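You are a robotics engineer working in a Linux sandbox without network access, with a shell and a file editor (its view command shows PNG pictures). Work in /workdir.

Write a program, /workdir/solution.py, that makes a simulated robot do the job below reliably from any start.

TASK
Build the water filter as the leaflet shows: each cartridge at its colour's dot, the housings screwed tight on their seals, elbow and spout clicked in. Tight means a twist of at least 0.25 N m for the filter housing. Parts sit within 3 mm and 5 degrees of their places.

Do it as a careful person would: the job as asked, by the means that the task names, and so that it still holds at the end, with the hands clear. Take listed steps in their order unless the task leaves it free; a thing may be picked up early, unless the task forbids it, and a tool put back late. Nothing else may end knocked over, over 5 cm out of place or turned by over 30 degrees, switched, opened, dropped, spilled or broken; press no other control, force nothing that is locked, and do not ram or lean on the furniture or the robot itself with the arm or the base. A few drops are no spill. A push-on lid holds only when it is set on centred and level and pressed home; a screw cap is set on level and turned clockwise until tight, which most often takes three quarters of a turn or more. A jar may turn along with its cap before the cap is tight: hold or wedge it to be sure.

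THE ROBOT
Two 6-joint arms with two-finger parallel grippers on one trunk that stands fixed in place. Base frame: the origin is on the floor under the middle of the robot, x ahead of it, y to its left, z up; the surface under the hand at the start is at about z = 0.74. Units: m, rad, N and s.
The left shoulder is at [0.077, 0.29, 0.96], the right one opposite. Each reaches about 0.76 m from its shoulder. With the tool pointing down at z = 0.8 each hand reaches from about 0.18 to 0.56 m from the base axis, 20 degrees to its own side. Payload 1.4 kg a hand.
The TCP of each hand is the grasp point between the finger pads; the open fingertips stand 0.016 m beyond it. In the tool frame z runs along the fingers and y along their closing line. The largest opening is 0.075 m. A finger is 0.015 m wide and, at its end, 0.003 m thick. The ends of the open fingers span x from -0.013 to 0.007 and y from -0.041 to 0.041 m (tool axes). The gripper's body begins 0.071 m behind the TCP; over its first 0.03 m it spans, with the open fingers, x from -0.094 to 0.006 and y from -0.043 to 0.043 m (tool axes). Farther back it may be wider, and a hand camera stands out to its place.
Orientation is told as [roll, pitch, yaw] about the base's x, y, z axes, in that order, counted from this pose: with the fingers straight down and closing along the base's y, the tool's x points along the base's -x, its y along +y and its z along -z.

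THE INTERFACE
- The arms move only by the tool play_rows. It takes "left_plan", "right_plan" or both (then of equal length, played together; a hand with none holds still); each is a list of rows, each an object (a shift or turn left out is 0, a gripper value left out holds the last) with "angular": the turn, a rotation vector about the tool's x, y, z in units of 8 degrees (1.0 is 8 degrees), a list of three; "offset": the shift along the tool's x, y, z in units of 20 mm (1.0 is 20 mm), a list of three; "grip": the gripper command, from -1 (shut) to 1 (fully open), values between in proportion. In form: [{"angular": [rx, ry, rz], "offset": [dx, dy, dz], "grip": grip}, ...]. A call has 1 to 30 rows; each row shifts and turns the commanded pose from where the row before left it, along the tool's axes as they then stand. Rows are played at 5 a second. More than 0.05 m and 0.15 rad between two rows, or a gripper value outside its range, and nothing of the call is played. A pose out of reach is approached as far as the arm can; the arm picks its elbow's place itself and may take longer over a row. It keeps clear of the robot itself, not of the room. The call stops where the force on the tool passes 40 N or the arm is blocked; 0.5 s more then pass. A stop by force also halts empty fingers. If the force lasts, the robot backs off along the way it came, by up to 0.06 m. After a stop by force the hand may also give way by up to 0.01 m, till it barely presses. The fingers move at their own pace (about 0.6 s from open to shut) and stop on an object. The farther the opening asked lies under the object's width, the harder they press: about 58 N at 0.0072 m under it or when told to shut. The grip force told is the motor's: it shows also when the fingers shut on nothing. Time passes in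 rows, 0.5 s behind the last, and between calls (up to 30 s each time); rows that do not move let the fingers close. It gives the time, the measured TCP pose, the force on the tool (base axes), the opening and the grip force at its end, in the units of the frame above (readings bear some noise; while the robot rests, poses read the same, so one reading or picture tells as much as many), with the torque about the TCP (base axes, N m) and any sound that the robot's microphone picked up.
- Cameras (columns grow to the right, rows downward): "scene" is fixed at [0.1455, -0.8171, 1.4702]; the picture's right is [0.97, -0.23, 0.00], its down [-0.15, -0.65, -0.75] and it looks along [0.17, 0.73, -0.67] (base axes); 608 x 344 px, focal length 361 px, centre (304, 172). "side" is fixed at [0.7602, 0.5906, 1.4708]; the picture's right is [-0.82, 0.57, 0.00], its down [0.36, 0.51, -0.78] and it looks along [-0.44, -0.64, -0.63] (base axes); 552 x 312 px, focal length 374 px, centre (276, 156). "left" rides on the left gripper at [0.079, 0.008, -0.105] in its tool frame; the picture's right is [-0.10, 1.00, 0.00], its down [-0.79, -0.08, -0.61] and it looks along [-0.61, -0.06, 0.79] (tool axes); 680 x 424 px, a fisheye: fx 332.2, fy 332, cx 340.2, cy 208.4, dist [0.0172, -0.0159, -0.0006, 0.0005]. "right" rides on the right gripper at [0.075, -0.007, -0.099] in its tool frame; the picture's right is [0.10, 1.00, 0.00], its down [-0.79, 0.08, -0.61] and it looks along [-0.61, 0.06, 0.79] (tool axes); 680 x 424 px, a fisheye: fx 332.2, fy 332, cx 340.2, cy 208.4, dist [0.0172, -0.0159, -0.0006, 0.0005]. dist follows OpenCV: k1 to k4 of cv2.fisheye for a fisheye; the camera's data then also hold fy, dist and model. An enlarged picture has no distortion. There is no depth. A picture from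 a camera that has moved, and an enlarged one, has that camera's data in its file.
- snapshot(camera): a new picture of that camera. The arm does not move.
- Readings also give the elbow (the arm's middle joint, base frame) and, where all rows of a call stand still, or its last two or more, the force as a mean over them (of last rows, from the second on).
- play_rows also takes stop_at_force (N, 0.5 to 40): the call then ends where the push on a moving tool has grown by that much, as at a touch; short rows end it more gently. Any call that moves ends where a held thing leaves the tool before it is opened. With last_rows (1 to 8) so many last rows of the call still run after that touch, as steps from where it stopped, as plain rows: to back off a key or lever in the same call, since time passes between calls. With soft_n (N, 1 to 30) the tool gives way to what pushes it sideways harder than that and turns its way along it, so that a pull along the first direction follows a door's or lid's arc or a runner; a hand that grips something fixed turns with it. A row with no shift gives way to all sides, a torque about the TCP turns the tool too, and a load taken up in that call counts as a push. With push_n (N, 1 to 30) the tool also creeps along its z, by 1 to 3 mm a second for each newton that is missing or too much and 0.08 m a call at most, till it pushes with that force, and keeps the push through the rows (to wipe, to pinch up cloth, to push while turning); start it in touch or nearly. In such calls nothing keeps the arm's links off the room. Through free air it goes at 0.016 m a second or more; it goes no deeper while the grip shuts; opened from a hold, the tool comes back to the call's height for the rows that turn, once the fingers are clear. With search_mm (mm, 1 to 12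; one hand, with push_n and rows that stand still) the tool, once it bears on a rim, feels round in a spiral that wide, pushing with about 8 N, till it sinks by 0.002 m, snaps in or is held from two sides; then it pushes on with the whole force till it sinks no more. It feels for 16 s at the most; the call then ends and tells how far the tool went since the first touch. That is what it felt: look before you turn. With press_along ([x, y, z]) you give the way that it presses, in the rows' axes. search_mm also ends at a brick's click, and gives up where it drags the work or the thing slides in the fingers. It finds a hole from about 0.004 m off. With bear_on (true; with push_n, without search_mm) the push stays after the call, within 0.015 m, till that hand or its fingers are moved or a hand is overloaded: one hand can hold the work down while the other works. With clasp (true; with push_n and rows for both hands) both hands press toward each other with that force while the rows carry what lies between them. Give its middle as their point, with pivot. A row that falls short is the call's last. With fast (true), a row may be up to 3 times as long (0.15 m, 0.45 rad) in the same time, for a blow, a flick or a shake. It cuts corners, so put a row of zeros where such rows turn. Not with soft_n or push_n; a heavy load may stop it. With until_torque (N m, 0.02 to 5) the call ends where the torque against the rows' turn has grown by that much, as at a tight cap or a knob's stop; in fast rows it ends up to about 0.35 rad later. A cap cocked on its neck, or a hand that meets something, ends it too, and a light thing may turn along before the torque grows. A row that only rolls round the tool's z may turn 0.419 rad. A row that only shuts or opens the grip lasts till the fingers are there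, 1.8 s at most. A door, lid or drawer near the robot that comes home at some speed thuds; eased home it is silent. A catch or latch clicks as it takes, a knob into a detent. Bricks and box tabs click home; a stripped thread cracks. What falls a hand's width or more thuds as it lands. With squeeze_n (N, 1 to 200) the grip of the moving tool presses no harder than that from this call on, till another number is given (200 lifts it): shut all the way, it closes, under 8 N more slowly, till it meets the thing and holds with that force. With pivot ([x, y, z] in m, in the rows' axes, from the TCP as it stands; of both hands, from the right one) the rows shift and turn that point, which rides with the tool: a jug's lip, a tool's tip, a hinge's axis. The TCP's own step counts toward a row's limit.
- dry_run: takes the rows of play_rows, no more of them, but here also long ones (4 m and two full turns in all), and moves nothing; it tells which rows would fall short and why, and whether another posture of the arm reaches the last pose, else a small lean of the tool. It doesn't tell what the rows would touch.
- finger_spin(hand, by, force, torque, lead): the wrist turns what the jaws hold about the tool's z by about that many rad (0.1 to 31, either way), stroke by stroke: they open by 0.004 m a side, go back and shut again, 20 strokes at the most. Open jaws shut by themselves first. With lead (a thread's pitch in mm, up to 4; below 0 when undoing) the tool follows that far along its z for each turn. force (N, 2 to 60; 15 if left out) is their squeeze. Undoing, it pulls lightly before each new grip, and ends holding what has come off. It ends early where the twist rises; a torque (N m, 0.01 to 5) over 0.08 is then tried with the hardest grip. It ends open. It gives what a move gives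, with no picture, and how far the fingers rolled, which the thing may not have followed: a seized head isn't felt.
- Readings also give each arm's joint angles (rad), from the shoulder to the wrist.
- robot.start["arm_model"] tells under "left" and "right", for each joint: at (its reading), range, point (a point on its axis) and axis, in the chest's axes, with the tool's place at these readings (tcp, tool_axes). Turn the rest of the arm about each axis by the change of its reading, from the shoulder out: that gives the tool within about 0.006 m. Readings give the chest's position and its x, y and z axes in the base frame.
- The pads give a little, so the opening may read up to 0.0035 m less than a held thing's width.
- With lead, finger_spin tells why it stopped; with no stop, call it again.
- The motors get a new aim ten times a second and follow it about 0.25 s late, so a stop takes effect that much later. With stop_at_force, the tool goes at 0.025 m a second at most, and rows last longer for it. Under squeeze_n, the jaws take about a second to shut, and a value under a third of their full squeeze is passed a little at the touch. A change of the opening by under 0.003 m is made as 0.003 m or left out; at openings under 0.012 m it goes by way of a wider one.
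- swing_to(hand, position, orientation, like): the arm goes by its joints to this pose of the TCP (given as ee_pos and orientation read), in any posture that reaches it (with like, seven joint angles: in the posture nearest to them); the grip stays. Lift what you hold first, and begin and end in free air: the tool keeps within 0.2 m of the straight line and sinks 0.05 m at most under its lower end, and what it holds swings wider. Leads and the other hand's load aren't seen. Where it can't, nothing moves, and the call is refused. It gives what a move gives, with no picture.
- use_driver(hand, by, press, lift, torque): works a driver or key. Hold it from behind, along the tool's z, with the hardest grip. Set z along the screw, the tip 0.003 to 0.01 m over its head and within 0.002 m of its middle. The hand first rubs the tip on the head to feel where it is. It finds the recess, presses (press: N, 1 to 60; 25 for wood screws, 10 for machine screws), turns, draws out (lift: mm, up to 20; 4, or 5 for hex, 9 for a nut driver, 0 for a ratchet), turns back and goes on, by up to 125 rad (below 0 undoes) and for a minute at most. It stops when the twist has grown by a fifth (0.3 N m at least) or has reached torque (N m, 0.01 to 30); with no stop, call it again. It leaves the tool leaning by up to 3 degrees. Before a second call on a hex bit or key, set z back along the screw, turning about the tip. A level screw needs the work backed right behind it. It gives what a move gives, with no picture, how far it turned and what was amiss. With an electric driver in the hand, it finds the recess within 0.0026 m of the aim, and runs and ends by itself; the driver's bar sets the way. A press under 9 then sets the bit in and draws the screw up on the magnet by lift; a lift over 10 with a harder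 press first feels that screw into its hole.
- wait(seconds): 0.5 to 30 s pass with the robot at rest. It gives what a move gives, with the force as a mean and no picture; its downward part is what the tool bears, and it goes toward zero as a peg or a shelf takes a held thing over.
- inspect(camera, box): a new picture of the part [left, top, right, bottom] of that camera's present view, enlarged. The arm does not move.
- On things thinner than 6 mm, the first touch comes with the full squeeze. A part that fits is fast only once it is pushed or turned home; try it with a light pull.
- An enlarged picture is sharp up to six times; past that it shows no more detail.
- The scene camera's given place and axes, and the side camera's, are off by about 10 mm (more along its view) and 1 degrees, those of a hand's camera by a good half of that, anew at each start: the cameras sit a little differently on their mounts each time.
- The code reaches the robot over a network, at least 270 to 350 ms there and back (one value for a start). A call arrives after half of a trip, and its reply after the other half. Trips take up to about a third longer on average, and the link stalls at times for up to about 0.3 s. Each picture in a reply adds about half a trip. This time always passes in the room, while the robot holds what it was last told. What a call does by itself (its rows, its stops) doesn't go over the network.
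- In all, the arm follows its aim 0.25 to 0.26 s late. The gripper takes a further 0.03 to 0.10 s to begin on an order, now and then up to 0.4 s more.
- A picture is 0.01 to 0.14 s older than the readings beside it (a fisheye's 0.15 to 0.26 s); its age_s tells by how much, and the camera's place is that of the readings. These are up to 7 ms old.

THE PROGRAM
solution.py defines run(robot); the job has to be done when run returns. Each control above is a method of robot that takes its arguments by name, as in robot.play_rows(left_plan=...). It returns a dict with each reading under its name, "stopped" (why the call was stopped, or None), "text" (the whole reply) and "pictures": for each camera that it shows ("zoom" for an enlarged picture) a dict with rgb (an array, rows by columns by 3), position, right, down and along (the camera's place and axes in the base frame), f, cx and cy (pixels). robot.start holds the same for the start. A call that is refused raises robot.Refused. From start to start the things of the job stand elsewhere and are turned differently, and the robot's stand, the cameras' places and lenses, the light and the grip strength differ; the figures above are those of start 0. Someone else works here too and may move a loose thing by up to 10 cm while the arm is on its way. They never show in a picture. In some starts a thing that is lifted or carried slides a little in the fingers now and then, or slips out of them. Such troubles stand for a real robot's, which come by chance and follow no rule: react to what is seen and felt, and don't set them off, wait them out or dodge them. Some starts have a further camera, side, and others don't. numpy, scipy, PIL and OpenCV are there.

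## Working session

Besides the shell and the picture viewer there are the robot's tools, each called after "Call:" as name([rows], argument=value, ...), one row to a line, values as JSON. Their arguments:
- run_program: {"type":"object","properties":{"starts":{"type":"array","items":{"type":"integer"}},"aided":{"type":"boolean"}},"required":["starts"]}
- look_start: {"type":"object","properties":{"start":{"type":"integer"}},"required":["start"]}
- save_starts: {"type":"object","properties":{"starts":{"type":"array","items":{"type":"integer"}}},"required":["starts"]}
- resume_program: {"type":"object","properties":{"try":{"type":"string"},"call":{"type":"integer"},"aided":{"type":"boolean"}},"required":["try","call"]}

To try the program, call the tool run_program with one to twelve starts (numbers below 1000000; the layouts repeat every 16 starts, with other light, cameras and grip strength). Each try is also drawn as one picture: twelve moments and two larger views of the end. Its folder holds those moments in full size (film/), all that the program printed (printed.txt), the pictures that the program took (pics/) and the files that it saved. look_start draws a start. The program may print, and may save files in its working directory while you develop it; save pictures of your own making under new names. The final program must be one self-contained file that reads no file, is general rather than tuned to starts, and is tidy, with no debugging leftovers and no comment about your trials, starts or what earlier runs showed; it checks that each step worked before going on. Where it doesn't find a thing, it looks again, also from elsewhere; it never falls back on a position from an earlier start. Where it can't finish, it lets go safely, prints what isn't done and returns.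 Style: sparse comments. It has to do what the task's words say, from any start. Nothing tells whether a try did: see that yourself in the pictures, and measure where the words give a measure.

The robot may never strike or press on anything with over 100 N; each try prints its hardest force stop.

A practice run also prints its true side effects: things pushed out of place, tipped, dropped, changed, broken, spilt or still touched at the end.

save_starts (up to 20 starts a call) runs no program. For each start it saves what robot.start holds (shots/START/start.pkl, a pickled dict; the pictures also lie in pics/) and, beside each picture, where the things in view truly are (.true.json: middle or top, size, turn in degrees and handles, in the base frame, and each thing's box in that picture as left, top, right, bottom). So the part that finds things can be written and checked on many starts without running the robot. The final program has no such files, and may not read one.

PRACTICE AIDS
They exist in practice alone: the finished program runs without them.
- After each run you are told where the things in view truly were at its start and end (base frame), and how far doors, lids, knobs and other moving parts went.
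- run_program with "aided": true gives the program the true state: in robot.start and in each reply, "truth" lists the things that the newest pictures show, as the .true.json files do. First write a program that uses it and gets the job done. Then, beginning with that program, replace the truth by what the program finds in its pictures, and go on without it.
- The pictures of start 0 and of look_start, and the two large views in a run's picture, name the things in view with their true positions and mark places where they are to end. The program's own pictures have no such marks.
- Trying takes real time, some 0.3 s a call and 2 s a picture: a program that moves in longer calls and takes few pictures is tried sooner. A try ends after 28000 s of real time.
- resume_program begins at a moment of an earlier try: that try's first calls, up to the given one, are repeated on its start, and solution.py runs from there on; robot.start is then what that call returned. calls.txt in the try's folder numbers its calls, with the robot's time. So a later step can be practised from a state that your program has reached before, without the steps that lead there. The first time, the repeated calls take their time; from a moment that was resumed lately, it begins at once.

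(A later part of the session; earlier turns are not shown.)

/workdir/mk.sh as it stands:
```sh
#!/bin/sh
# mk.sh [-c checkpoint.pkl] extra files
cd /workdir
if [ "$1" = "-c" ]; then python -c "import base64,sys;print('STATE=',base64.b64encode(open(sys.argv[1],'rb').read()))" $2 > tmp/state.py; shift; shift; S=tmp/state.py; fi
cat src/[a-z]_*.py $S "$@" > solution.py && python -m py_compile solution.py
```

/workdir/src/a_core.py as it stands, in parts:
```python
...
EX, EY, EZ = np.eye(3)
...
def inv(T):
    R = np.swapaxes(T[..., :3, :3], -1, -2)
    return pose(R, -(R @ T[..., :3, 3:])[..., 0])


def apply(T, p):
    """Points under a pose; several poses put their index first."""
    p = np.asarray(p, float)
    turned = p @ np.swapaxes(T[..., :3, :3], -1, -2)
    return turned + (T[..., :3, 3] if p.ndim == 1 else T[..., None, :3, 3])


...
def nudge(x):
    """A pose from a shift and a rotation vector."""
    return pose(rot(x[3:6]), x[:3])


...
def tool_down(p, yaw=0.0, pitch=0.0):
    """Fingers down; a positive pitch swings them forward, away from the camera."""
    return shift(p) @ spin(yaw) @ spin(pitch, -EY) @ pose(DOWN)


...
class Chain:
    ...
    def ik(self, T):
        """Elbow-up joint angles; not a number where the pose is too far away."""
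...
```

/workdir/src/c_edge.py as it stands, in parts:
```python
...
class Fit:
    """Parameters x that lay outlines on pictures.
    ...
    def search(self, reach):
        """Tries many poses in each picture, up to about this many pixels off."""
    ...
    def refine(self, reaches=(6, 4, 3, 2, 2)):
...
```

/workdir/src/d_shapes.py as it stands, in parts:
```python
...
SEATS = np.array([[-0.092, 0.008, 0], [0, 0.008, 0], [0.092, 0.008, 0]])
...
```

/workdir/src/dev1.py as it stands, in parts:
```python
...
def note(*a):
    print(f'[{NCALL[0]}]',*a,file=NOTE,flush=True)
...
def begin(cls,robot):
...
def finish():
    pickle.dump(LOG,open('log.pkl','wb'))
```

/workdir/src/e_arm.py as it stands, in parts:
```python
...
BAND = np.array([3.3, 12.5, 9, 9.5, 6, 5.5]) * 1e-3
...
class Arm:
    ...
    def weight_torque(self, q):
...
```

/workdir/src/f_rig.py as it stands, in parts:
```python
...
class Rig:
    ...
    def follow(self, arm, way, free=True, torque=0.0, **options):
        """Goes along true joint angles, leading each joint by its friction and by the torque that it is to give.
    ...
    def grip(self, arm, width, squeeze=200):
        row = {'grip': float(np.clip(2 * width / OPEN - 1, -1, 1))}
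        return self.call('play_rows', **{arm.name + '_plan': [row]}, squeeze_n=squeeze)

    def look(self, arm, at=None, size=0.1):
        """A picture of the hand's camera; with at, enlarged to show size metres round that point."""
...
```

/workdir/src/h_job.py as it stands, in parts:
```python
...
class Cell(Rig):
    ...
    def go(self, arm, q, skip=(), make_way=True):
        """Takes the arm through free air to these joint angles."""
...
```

```bash
cd /workdir && cat runs/020_start20/note.txt | cut -c1-200; python - <<'E'
import cv2,glob,numpy as np
f=sorted(glob.glob('runs/020_start20/s?.jpg')); cv2.imwrite('tmp/m.png',np.vstack([cv2.imread(x) for x in f]))
E
```

```text
[43] pick seal left 0.86 [-0.8116  1.4223  0.    ]
[47] seize [ 0.1653  0.652  -1.2082 -0.4272  2.4001 -1.4982] 0.0039 0.004
[49] held 0.67 52 [  0.8175   0.1469  -0.6084   6.1367 -32.3012   1.2217]
[49] [[-0.9994 -0.0011 -0.0347 -0.0004]
 [-0.0013  1.      0.0061  0.0264]
 [ 0.0347  0.0062 -0.9994  0.0131]
 [ 0.      0.      0.      1.    ]]
[49] far z 0.0
[54] gauge 0.53 0.72 420 [ 0.0879 -0.5781  4.0587 -4.9383 52.337   0.0618  0.8533 -1.7962 -0.4446  2.1587  1.1569 -3.802   0.6755  0.1764  0.9788 -1.9847 -1.0198 -2.6182]
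[61] [-92.6937   7.8056  50.8753] [('red seal', [-93.9, 7.6, 50.0], -19.0, [0.057, 0.057, 0.004])]
[66] [[-91.9, 8.6, 32.0], [66.7, -132.2, 11.0], [156.7, -134.8, 11.0]]
[72] pick seal left 0.91 [-2.1161  1.2764  0.    ]
[76] seize [ 0.1278  0.2859 -0.4828 -1.1723  1.9322 -1.7352] 0.0048 0.004
[78] held 0.73 51 [ -1.4103  -0.2237  -2.1213   9.0305 -38.5334  -1.9585]
[78] [[-0.9992  0.0021 -0.0404 -0.0026]
 [ 0.0018  1.      0.0091  0.0267]
 [ 0.0405  0.009  -0.9991  0.0109]
 [ 0.      0.      0.      1.    ]]
[78] far z -0.002645585540942963
[83] gauge 0.46 0.75 510 [ 0.617   0.1291 -1.2202  6.8034 23.5864  0.9934 -0.5387 -1.5513 -0.6459  2.6121  1.0134 -4.3163  0.4598  0.7408  1.6358 -3.1034 -5.1279 -4.6908]
[93] [ 0.0721  8.6866 50.5464] [('red seal', [-2.8, 9.1, 51.0], -19.0, [0.057, 0.057, 0.004])]
[98] [[-91.9, 8.6, 32.0], [-1.9, 8.0, 41.0], [155.7, -135.7, 11.0]]
[104] pick seal right 0.89 [-2.4203  3.6655  0.    ]
[109] seize [ 0.1754 -0.2838  0.3819  0.4856 -1.0854 -0.635 ] 0.0045 0.004
[111] held 0.73 56 [  0.4187   0.507   -1.3215   2.636  -32.264    0.3914]
[111] [[-0.9995 -0.0004 -0.0312 -0.0008]
 [-0.0004  1.      0.0026  0.026 ]
 [ 0.0312  0.0026 -0.9995  0.0108]
 [ 0.      0.      0.      1.    ]]
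[111] far z -0.004483332249935468
[111] Traceback (most recent call last):
  File "solution.py", line 2114, in run
    c.line_up(arm,seat,[0.016]); c.settle(arm,raised(seat@arm.grasp,.004),-EZ,.0007)
    ~~~~~~~~~^^^^^^^^^^^^^^^^^^
  File "solution.py", line 1990, in line_up
    self.go(arm, arm.chain.ik(raised(seat @ arm.grasp, part.rise)))
    ~~~~~~~^^^^^^^^^^^^^^^^^^^^^^^^^^^^^^^^^^^^^^^^^^^^^^^^^^^^^^^^
  File "solution.py", line 1515, in go
    raise Trouble(f'no free way for the {arm.name} arm')
<run_path>.Trouble: no free way for the right arm
```

View /workdir/tmp/m.png

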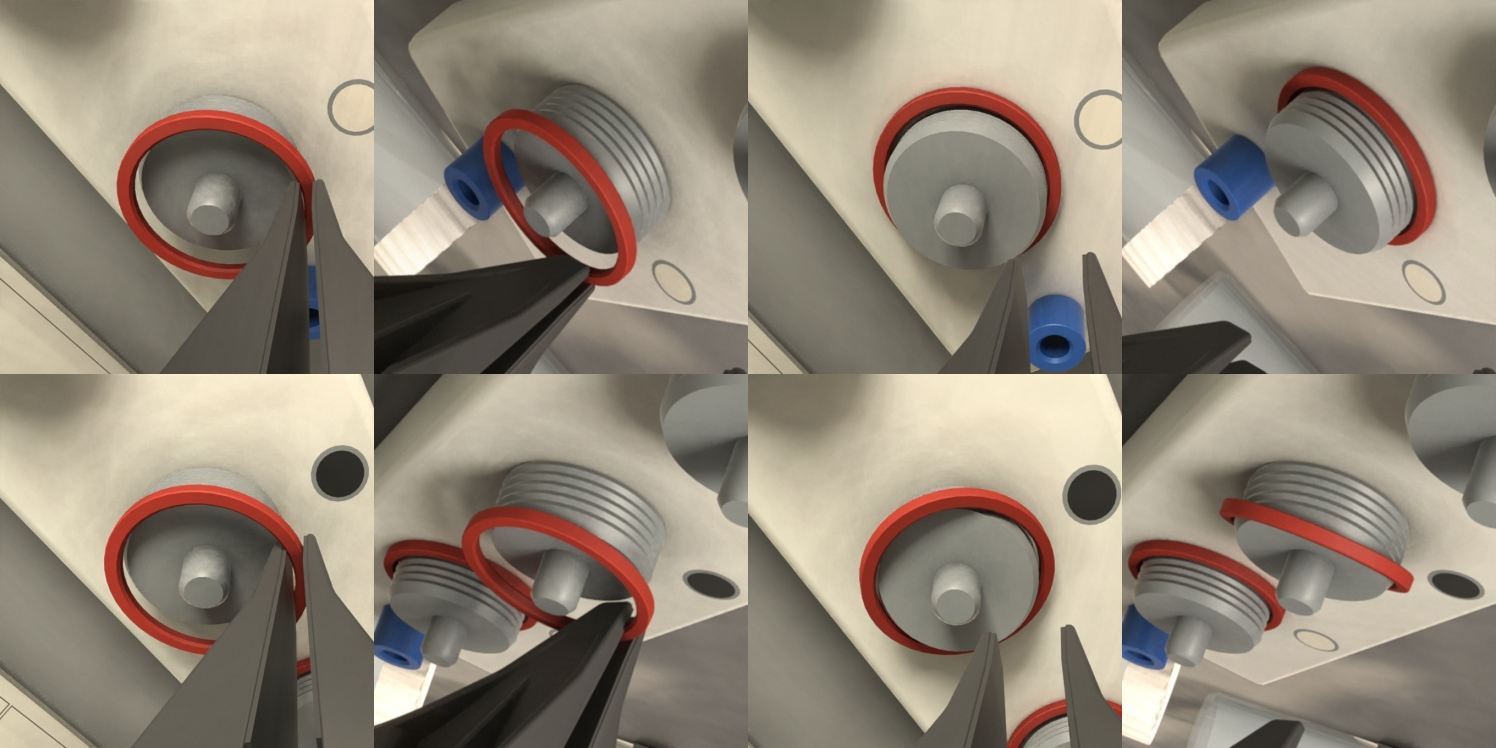

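View /workdir/runs/020_start20/f083_gauge.jpg

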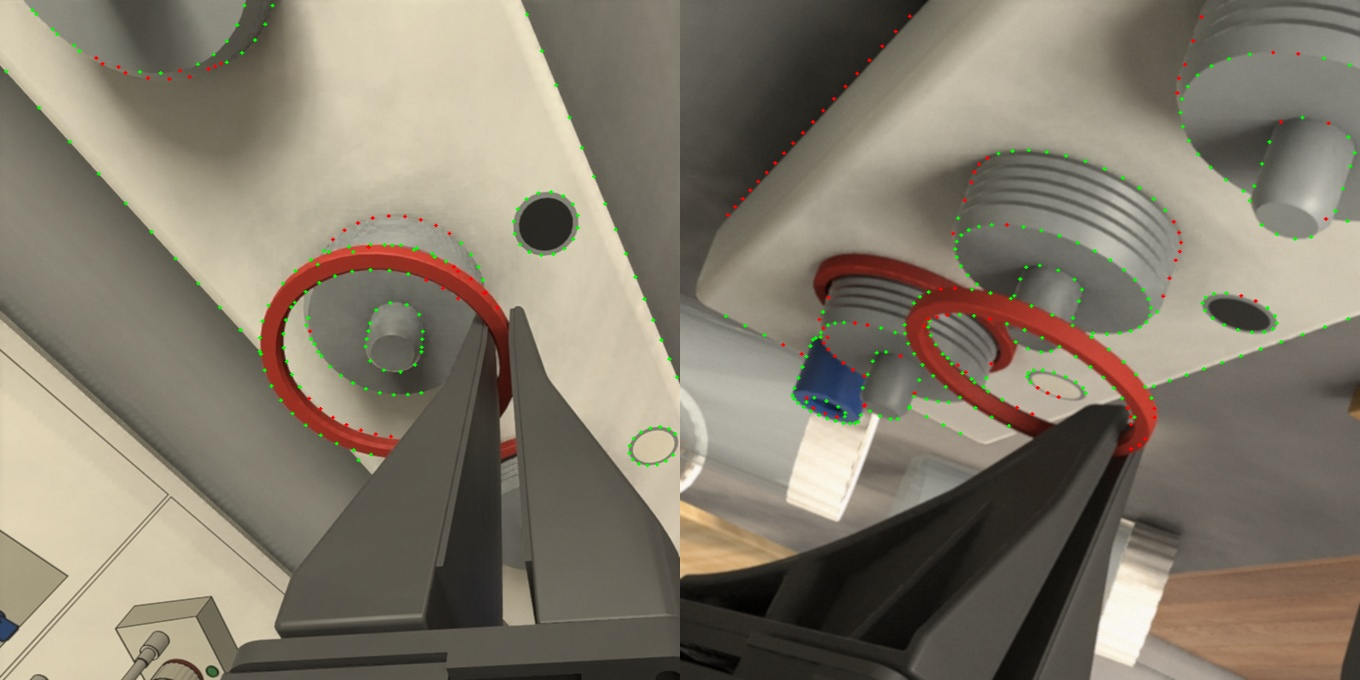

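```bash
cd /workdir && cat > exp3.py <<'E'
def run(robot):
    c=begin(Hands,robot); arm=c.left
    try:
        c.grip(arm,.004); at=apply(c.base.T,SEATS[1]+EZ*.04)
        for yaw,pitch,p in ((-.5,0,at+[-0.01,.02,.04]),(-.3,.6,at+[0.02,0,.05])):
            T=tool_down(p,yaw,pitch); q=arm.chain.ik(T); c.go(arm,q); E=[];S=[]
            for k in range(14):
                s=c.rng.choice([-1,1],6) if k%2==0 else -s
                c.follow(arm,q-s*BAND*np.array([[2],[2],[1],[0],[0]])+0*q)
                v=c.look(arm,at,.09); X=inv(v.T)@c.base.T
                f=Fit([(v,base_outline,lambda x:nudge(x)@X)],[.003]*3+[.01]*3).search(6).search(3).refine((3,2,2))
                Tt=c.base.T@inv(nudge(f.x)@X)@inv(arm.mount)
                E.append(arm.chain.ik(Tt)-arm.q); S.append(s); note(s,(E[-1]*1e3).round(1),((Tt-arm.T)[:3,3]*1e3).round(1),round(f.share,2))
            A=np.c_[np.ones(14),S]; co=np.linalg.lstsq(A,np.array(E),rcond=None)[0]; note('\n',(co*1e3).round(1),'\nres',((A@co-E).std(0)*1e3).round(1),arm.weight_torque(q))
    except Exception: note(traceback.format_exc()); print('EXC')
    finish()
E
sh mk.sh -c runs/017_start20/ck0040.pkl src/dev1.py exp3.py
```

```text
(no output)
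```

Call:
resume_program(try="runs/017_start20", call=40)

```text
start 20: the program ran to its end; ended at 175 s after 59 calls; force stops 0; side effects: none; picture: runs/021_start20/film.png
truly, at the start (base frame, m): water filter base middle [0.491, 0.054, 0.77], turned -89.0 degrees; red seal middle [0.36, 0.074, 0.751], turned -90.0 degrees; white filter cartridge middle [0.456, -0.34, 0.789], turned 118.0 degrees; red seal middle [0.36, -0.016, 0.751], turned -90.0 degrees; black filter cartridge middle [0.372, -0.185, 0.789], turned -150.0 degrees; red seal middle [0.36, -0.106, 0.751], turned -90.0 degrees; green filter cartridge middle [0.357, -0.326, 0.789], turned 12.0 degrees; filter housing middle [0.356, 0.335, 0.769], turned 27.0 degrees; filter housing middle [0.505, 0.492, 0.769], turned 94.0 degrees; filter housing middle [0.508, 0.314, 0.769], turned 20.0 degrees; swan-neck spout middle [0.558, -0.195, 0.747], turned -94.0 degrees; blue inlet elbow middle [0.569, -0.308, 0.748], turned -119.0 degrees; wooden rest middle [0.36, -0.016, 0.744], turned -90.0 degrees; leaflet middle [0.718, 0.142, 0.873], turned -91.0 degrees
truly, at the end (base frame, m): water filter base middle [0.491, 0.054, 0.77], turned -89.0 degrees; red seal middle [0.36, 0.074, 0.751], turned -90.0 degrees; white filter cartridge middle [0.456, -0.34, 0.789], turned 118.0 degrees; red seal middle [0.36, -0.016, 0.751], turned -90.0 degrees; black filter cartridge middle [0.372, -0.185, 0.789], turned -150.0 degrees; red seal middle [0.36, -0.106, 0.751], turned -90.0 degrees; green filter cartridge middle [0.357, -0.326, 0.789], turned 12.0 degrees; filter housing middle [0.356, 0.335, 0.769], turned 27.0 degrees; filter housing middle [0.505, 0.492, 0.769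], turned 94.0 degrees; filter housing middle [0.508, 0.314, 0.769], turned 20.0 degrees; swan-neck spout middle [0.558, -0.195, 0.747], turned -94.0 degrees; blue inlet elbow middle [0.569, -0.308, 0.748], turned -119.0 degrees; wooden rest middle [0.36, -0.016, 0.744], turned -90.0 degrees; leaflet middle [0.718, 0.142, 0.873], turned -91.0 degrees
```

```bash
cd /workdir && cat runs/021_start20/note.txt | cut -c1-200
```

```text
[44] [ 1 -1  1  1 -1  1] [  0.9 -44.4  90.  -40.5  -4.9   1.4] [-3.7  0.5  0.1] 0.29
[46] [-1  1 -1 -1  1 -1] [  5.3 -47.8 102.5 -51.7  -1.6   2.1] [-4.5 -0.9 -1.7] 0.8
[48] [ 1 -1 -1  1  1  1] [  0.4 -50.4 110.9 -55.7  -1.8   1.9] [-3.8  1.4 -2.4] 0.82
[50] [-1  1  1 -1 -1 -1] [  6.5 -34.8  74.9 -41.3   2.3   3.8] [-3.1 -1.6 -1.4] 0.78
[52] [ 1 -1  1 -1 -1 -1] [  0.8 -34.   78.6 -38.8   1.4   2.1] [-3.2  1.5 -2.4] 0.82
[54] [-1  1 -1  1  1  1] [  6.2 -27.6  61.5 -32.7  -1.4   1.6] [-3.4 -1.9 -1.6] 0.82
[56] [ 1 -1  1  1  1  1] [  0.7 -42.8  94.5 -48.2  -1.5   0.6] [-3.3  1.1 -2.1] 0.81
[58] [-1  1 -1 -1 -1 -1] [  5.9 -49.  105.6 -51.7   1.1   2.3] [-4.9 -0.5 -1.8] 0.82
[60] [ 1  1 -1  1  1 -1] [  0.6 -52.5 110.7 -57.4  -0.8   2. ] [-3.1  1.2 -1.4] 0.81
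[62] [-1 -1  1 -1 -1  1] [  6.6 -39.9  91.2 -45.5   2.    1.5] [-4.7 -0.7 -2.6] 0.81
[64] [-1  1 -1 -1  1  1] [  5.8 -48.3 103.4 -53.6  -1.1   1. ] [-4.2 -1.1 -1.7] 0.82
[66] [ 1 -1  1  1 -1 -1] [  0.6 -28.4  67.8 -33.1   2.1   2.7] [-2.9  1.5 -2.4] 0.83
[68] [ 1 -1 -1  1  1 -1] [  0.4 -61.5 117.2 -67.6  -0.9   2.2] [-1.1  0.1  0.9] 0.82
[70] [-1  1  1 -1 -1  1] [  5.2 -19.6  46.5 -24.    1.3   2.1] [-3.  -1.  -1.7] 0.84
[70] 
 [[  3.3 -41.5  89.7 -45.8  -0.3   2. ]
 [ -2.9  -3.5   7.7  -2.   -1.   -0.3]
 [ -0.2   4.7  -9.2   5.5  -0.4   0.1]
 [  0.1   8.1 -15.4   6.9   0.7   0.1]
 [  0.2   3.9  -9.5   4.3  -0.2   0.3]
 [ -0.1  -2.    4.   -4.3  -0.1  -0.3]
 [ -0.1   1.2  -1.5   2.5  -1.   -0.5]] 
res [ 0.3  6.6 11.7  6.   1.3  0.4] [ 0.0539 13.7998  5.4489  0.1217 -0.0001  0.    ]
[73] [-1 -1  1 -1 -1 -1] [ 4.8  8.9 -9.   1.3 -4.4  1.9] [-0.2 -3.7 -1.7] 0.76
[75] [ 1  1 -1  1  1  1] [-0.5  4.9 -7.9  1.6 -5.7  0.2] [ 1.1 -1.4 -0.1] 0.81
[77] [ 1  1  1  1  1 -1] [ 0.3  6.  -9.4  1.7 -5.8  0.9] [ 1.2 -2.  -0.1] 0.78
[79] [-1 -1 -1 -1 -1  1] [ 5.3  8.5 -8.8  2.1 -4.4  0.4] [-0.5 -3.7 -1.6] 0.77
[81] [ 1  1  1 -1 -1 -1] [-0.3  5.8 -8.   1.4 -3.   1.5] [ 1.2 -1.2 -0.4] 0.79
[83] [-1 -1 -1  1  1  1] [ 5.3  9.2 -9.4  1.6 -4.7  1.7] [-0.4 -3.9 -1.8] 0.75
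[85] [-1 -1  1  1 -1  1] [ 4.5  8.8 -9.5  1.6 -4.4  0.1] [-0.  -3.5 -1.5] 0.76
[87] [ 1  1 -1 -1  1 -1] [ 0.1  5.2 -7.6  1.4 -5.4  1.4] [ 0.8 -1.7 -0.3] 0.82
[89] [ 1 -1  1  1 -1  1] [-0.8  8.8 -7.9  0.8 -4.7 -0.4] [ 1.  -1.  -1.9] 0.76
[91] [-1  1 -1 -1  1 -1] [ 5.3  6.8 -9.8  2.3 -5.5  2.8] [-0.2 -4.2 -0.4] 0.8
[93] [-1  1 -1 -1 -1 -1] [ 5.5  6.5 -9.5  3.5 -3.5  2.2] [-0.4 -3.9 -0.5] 0.8
[95] [ 1 -1  1  1  1  1] [-0.7  9.1 -8.4  0.4 -6.6  0.7] [ 0.9 -1.4 -1.9] 0.75
[97] [-1 -1 -1 -1 -1  1] [ 4.9  8.9 -8.6  2.4 -5.   0.9] [-0.6 -3.6 -1.9] 0.76
[99] [ 1  1  1  1  1 -1] [ 0.8  5.8 -8.5  1.5 -3.9  1.7] [ 1.  -1.9 -0.3] 0.81
[99] 
 [[ 2.5  7.4 -8.7  1.7 -4.8  1.2]
 [-2.6 -0.4  1.  -0.4 -0.  -0.5]
 [-0.1 -1.5 -0.3  0.4  0.2  0. ]
 [-0.3  0.2 -0.4 -0.4 -0.3  0.1]
 [ 0.3  0.  -0.2  0.3  0.5 -0.2]
 [-0.   0.2 -0.2 -0.4 -1.   0.4]
 [-0.5 -0.1 -0.  -0.2 -0.6 -0.5]] 
res [0.3 0.3 0.2 0.2 0.6 0.3] [ 0.0465 11.6216  5.9764  1.0201 -0.0499 -0.0001]
```

```bash
cd /workdir && ls -la . src tmp && wc -l src/*.py && cat mk.sh
```

```text
.:
total 168
drwxr-xr-x  9 agent agent   4096 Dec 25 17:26 .
drwxr-xr-x 22 root  root    4096 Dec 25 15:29 ..
drwxr-xr-x  2 agent agent   4096 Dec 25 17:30 __pycache__
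-rw-r--r--  1 agent agent   1331 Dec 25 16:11 exp1.py
-rw-r--r--  1 agent agent    669 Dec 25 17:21 exp2.py
-rw-r--r--  1 agent agent   1078 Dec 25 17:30 exp3.py
-rw-r--r--  1 agent agent   1134 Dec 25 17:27 exp4.py
-rw-r--r--  1 agent agent    310 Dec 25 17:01 mk.sh
drwxr-xr-x  2 agent agent   4096 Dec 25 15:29 pics
drwxr-xr-x 42 agent agent   4096 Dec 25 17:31 runs
drwxr-xr-x 18 agent agent   4096 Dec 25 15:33 shots
-rw-r--r--  1 agent agent 109679 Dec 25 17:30 solution.py
drwxr-xr-x  2 agent agent   4096 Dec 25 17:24 src
drwxr-xr-x  3 agent agent   4096 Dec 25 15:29 start0
drwxr-xr-x  2 agent agent   4096 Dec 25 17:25 tmp

src:
total 140
drwxr-xr-x 2 agent agent  4096 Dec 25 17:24 .
drwxr-xr-x 9 agent agent  4096 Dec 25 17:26 ..
-rw-r--r-- 1 agent agent  5895 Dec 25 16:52 a_core.py
-rw-r--r-- 1 agent agent  3792 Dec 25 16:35 b_cam.py
-rw-r--r-- 1 agent agent 12551 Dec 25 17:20 c_edge.py
-rw-r--r-- 1 agent agent  4385 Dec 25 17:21 d_shapes.py
-rw-r--r-- 1 agent agent  2905 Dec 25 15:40 dev0.py
-rw-r--r-- 1 agent agent  4633 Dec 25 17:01 dev1.py
-rw-r--r-- 1 agent agent 10891 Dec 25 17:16 e_arm.py
-rw-r--r-- 1 agent agent 10740 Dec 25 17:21 e_parts.py
-rw-r--r-- 1 agent agent  5492 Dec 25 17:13 f_rig.py
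-rw-r--r-- 1 agent agent  3794 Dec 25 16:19 g_cal.py
-rw-r--r-- 1 agent agent  9176 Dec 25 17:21 g_map.py
-rw-r--r-- 1 agent agent  6983 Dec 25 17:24 h_job.py
-rw-r--r-- 1 agent agent  8322 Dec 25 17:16 i_see.py
-rw-r--r-- 1 agent agent  6651 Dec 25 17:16 j_plan.py
-rw-r--r-- 1 agent agent  6105 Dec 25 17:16 k_hands.py

tmp:
total 7080
drwxr-xr-x 2 agent agent    4096 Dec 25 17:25 .
drwxr-xr-x 9 agent agent    4096 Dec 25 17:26 ..
-rw-r--r-- 1 agent agent     804 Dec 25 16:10 b1.py
-rw-r--r-- 1 agent agent    2212 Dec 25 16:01 c1.py
-rw-r--r-- 1 agent agent     858 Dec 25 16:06 c2.py
-rw-r--r-- 1 agent agent    1307 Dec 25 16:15 c3.py
-rw-r--r-- 1 agent agent    2093 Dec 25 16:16 c4.py
-rw-r--r-- 1 agent agent    3013 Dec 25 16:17 c5.py
-rw-r--r-- 1 agent agent    3182 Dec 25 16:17 c6.py
-rw-r--r-- 1 agent agent    8917 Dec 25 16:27 c_edge_old.py
-rw-r--r-- 1 agent agent  259573 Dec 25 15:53 cal.pkl
-rw-r--r-- 1 agent agent    1304 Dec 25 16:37 d1.py
-rw-r--r-- 1 agent agent     896 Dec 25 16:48 d2.py
-rw-r--r-- 1 agent agent     121 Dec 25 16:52 d3.py
-rw-r--r-- 1 agent agent    1449 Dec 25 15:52 e1.py
-rw-r--r-- 1 agent agent     742 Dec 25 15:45 g1.py
-rw-r--r-- 1 agent agent    1971 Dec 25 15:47 g2.py
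-rw-r--r-- 1 agent agent    1153 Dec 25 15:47 g3.py
-rw-r--r-- 1 agent agent     254 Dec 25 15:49 g4.py
-rw-r--r-- 1 agent agent    2179 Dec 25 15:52 g5.py
-rw-r--r-- 1 agent agent    1407 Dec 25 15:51 g6.py
-rw-r--r-- 1 agent agent    4531 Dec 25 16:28 g7.py
-rw-r--r-- 1 agent agent    1633 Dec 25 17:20 g8.py
-rw-r--r-- 1 agent agent    1465 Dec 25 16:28 geo.py
-rw-r--r-- 1 agent agent     572 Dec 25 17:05 k1.py
-rw-r--r-- 1 agent agent     468 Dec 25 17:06 k2.py
-rw-r--r-- 1 agent agent    4806 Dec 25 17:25 lib.py
-rw-r--r-- 1 agent agent 1210781 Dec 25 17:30 m.png
-rw-r--r-- 1 agent agent 2772176 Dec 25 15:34 m0.png
-rw-r--r-- 1 agent agent 2796244 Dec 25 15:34 m1.png
-rw-r--r-- 1 agent agent     609 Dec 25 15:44 mont.py
-rw-r--r-- 1 agent agent    1042 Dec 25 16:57 o1
-rw-r--r-- 1 agent agent     929 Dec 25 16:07 o1.py
-rw-r--r-- 1 agent agent    1052 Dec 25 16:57 o2
-rw-r--r-- 1 agent agent     561 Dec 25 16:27 p1.py
-rw-r--r-- 1 agent agent     538 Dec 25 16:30 p2.py
-rw-r--r-- 1 agent agent     612 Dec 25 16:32 p3.py
-rw-r--r-- 1 agent agent     335 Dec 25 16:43 p4.py
-rw-r--r-- 1 agent agent     929 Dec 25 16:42 p5.py
-rw-r--r-- 1 agent agent    1272 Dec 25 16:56 q1.py
-rw-r--r-- 1 agent agent     425 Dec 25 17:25 q2.py
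-rw-r--r-- 1 agent agent    1084 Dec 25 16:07 s1.py
-rw-r--r-- 1 agent agent    9191 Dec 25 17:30 state.py
-rw-r--r-- 1 agent agent     807 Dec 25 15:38 t1.py
-rw-r--r-- 1 agent agent     912 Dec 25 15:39 t2.py
-rw-r--r-- 1 agent agent    1343 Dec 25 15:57 t3.py
-rw-r--r-- 1 agent agent    1204 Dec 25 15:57 t4.py
-rw-r--r-- 1 agent agent     452 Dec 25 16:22 z1.py
   176 src/a_core.py
    81 src/b_cam.py
   264 src/c_edge.py
    93 src/d_shapes.py
    58 src/dev0.py
    78 src/dev1.py
   241 src/e_arm.py
   234 src/e_parts.py
   118 src/f_rig.py
    85 src/g_cal.py
   183 src/g_map.py
   145 src/h_job.py
   157 src/i_see.py
   114 src/j_plan.py
   135 src/k_hands.py
  2162 total
#!/bin/sh
# mk.sh [-c checkpoint.pkl] extra files
cd /workdir
if [ "$1" = "-c" ]; then python -c "import base64,sys;print('STATE=',base64.b64encode(open(sys.argv[1],'rb').read()))" $2 > tmp/state.py; shift; shift; S=tmp/state.py; fi
cat src/[a-z]_*.py $S "$@" > solution.py && python -m py_compile solution.py
```

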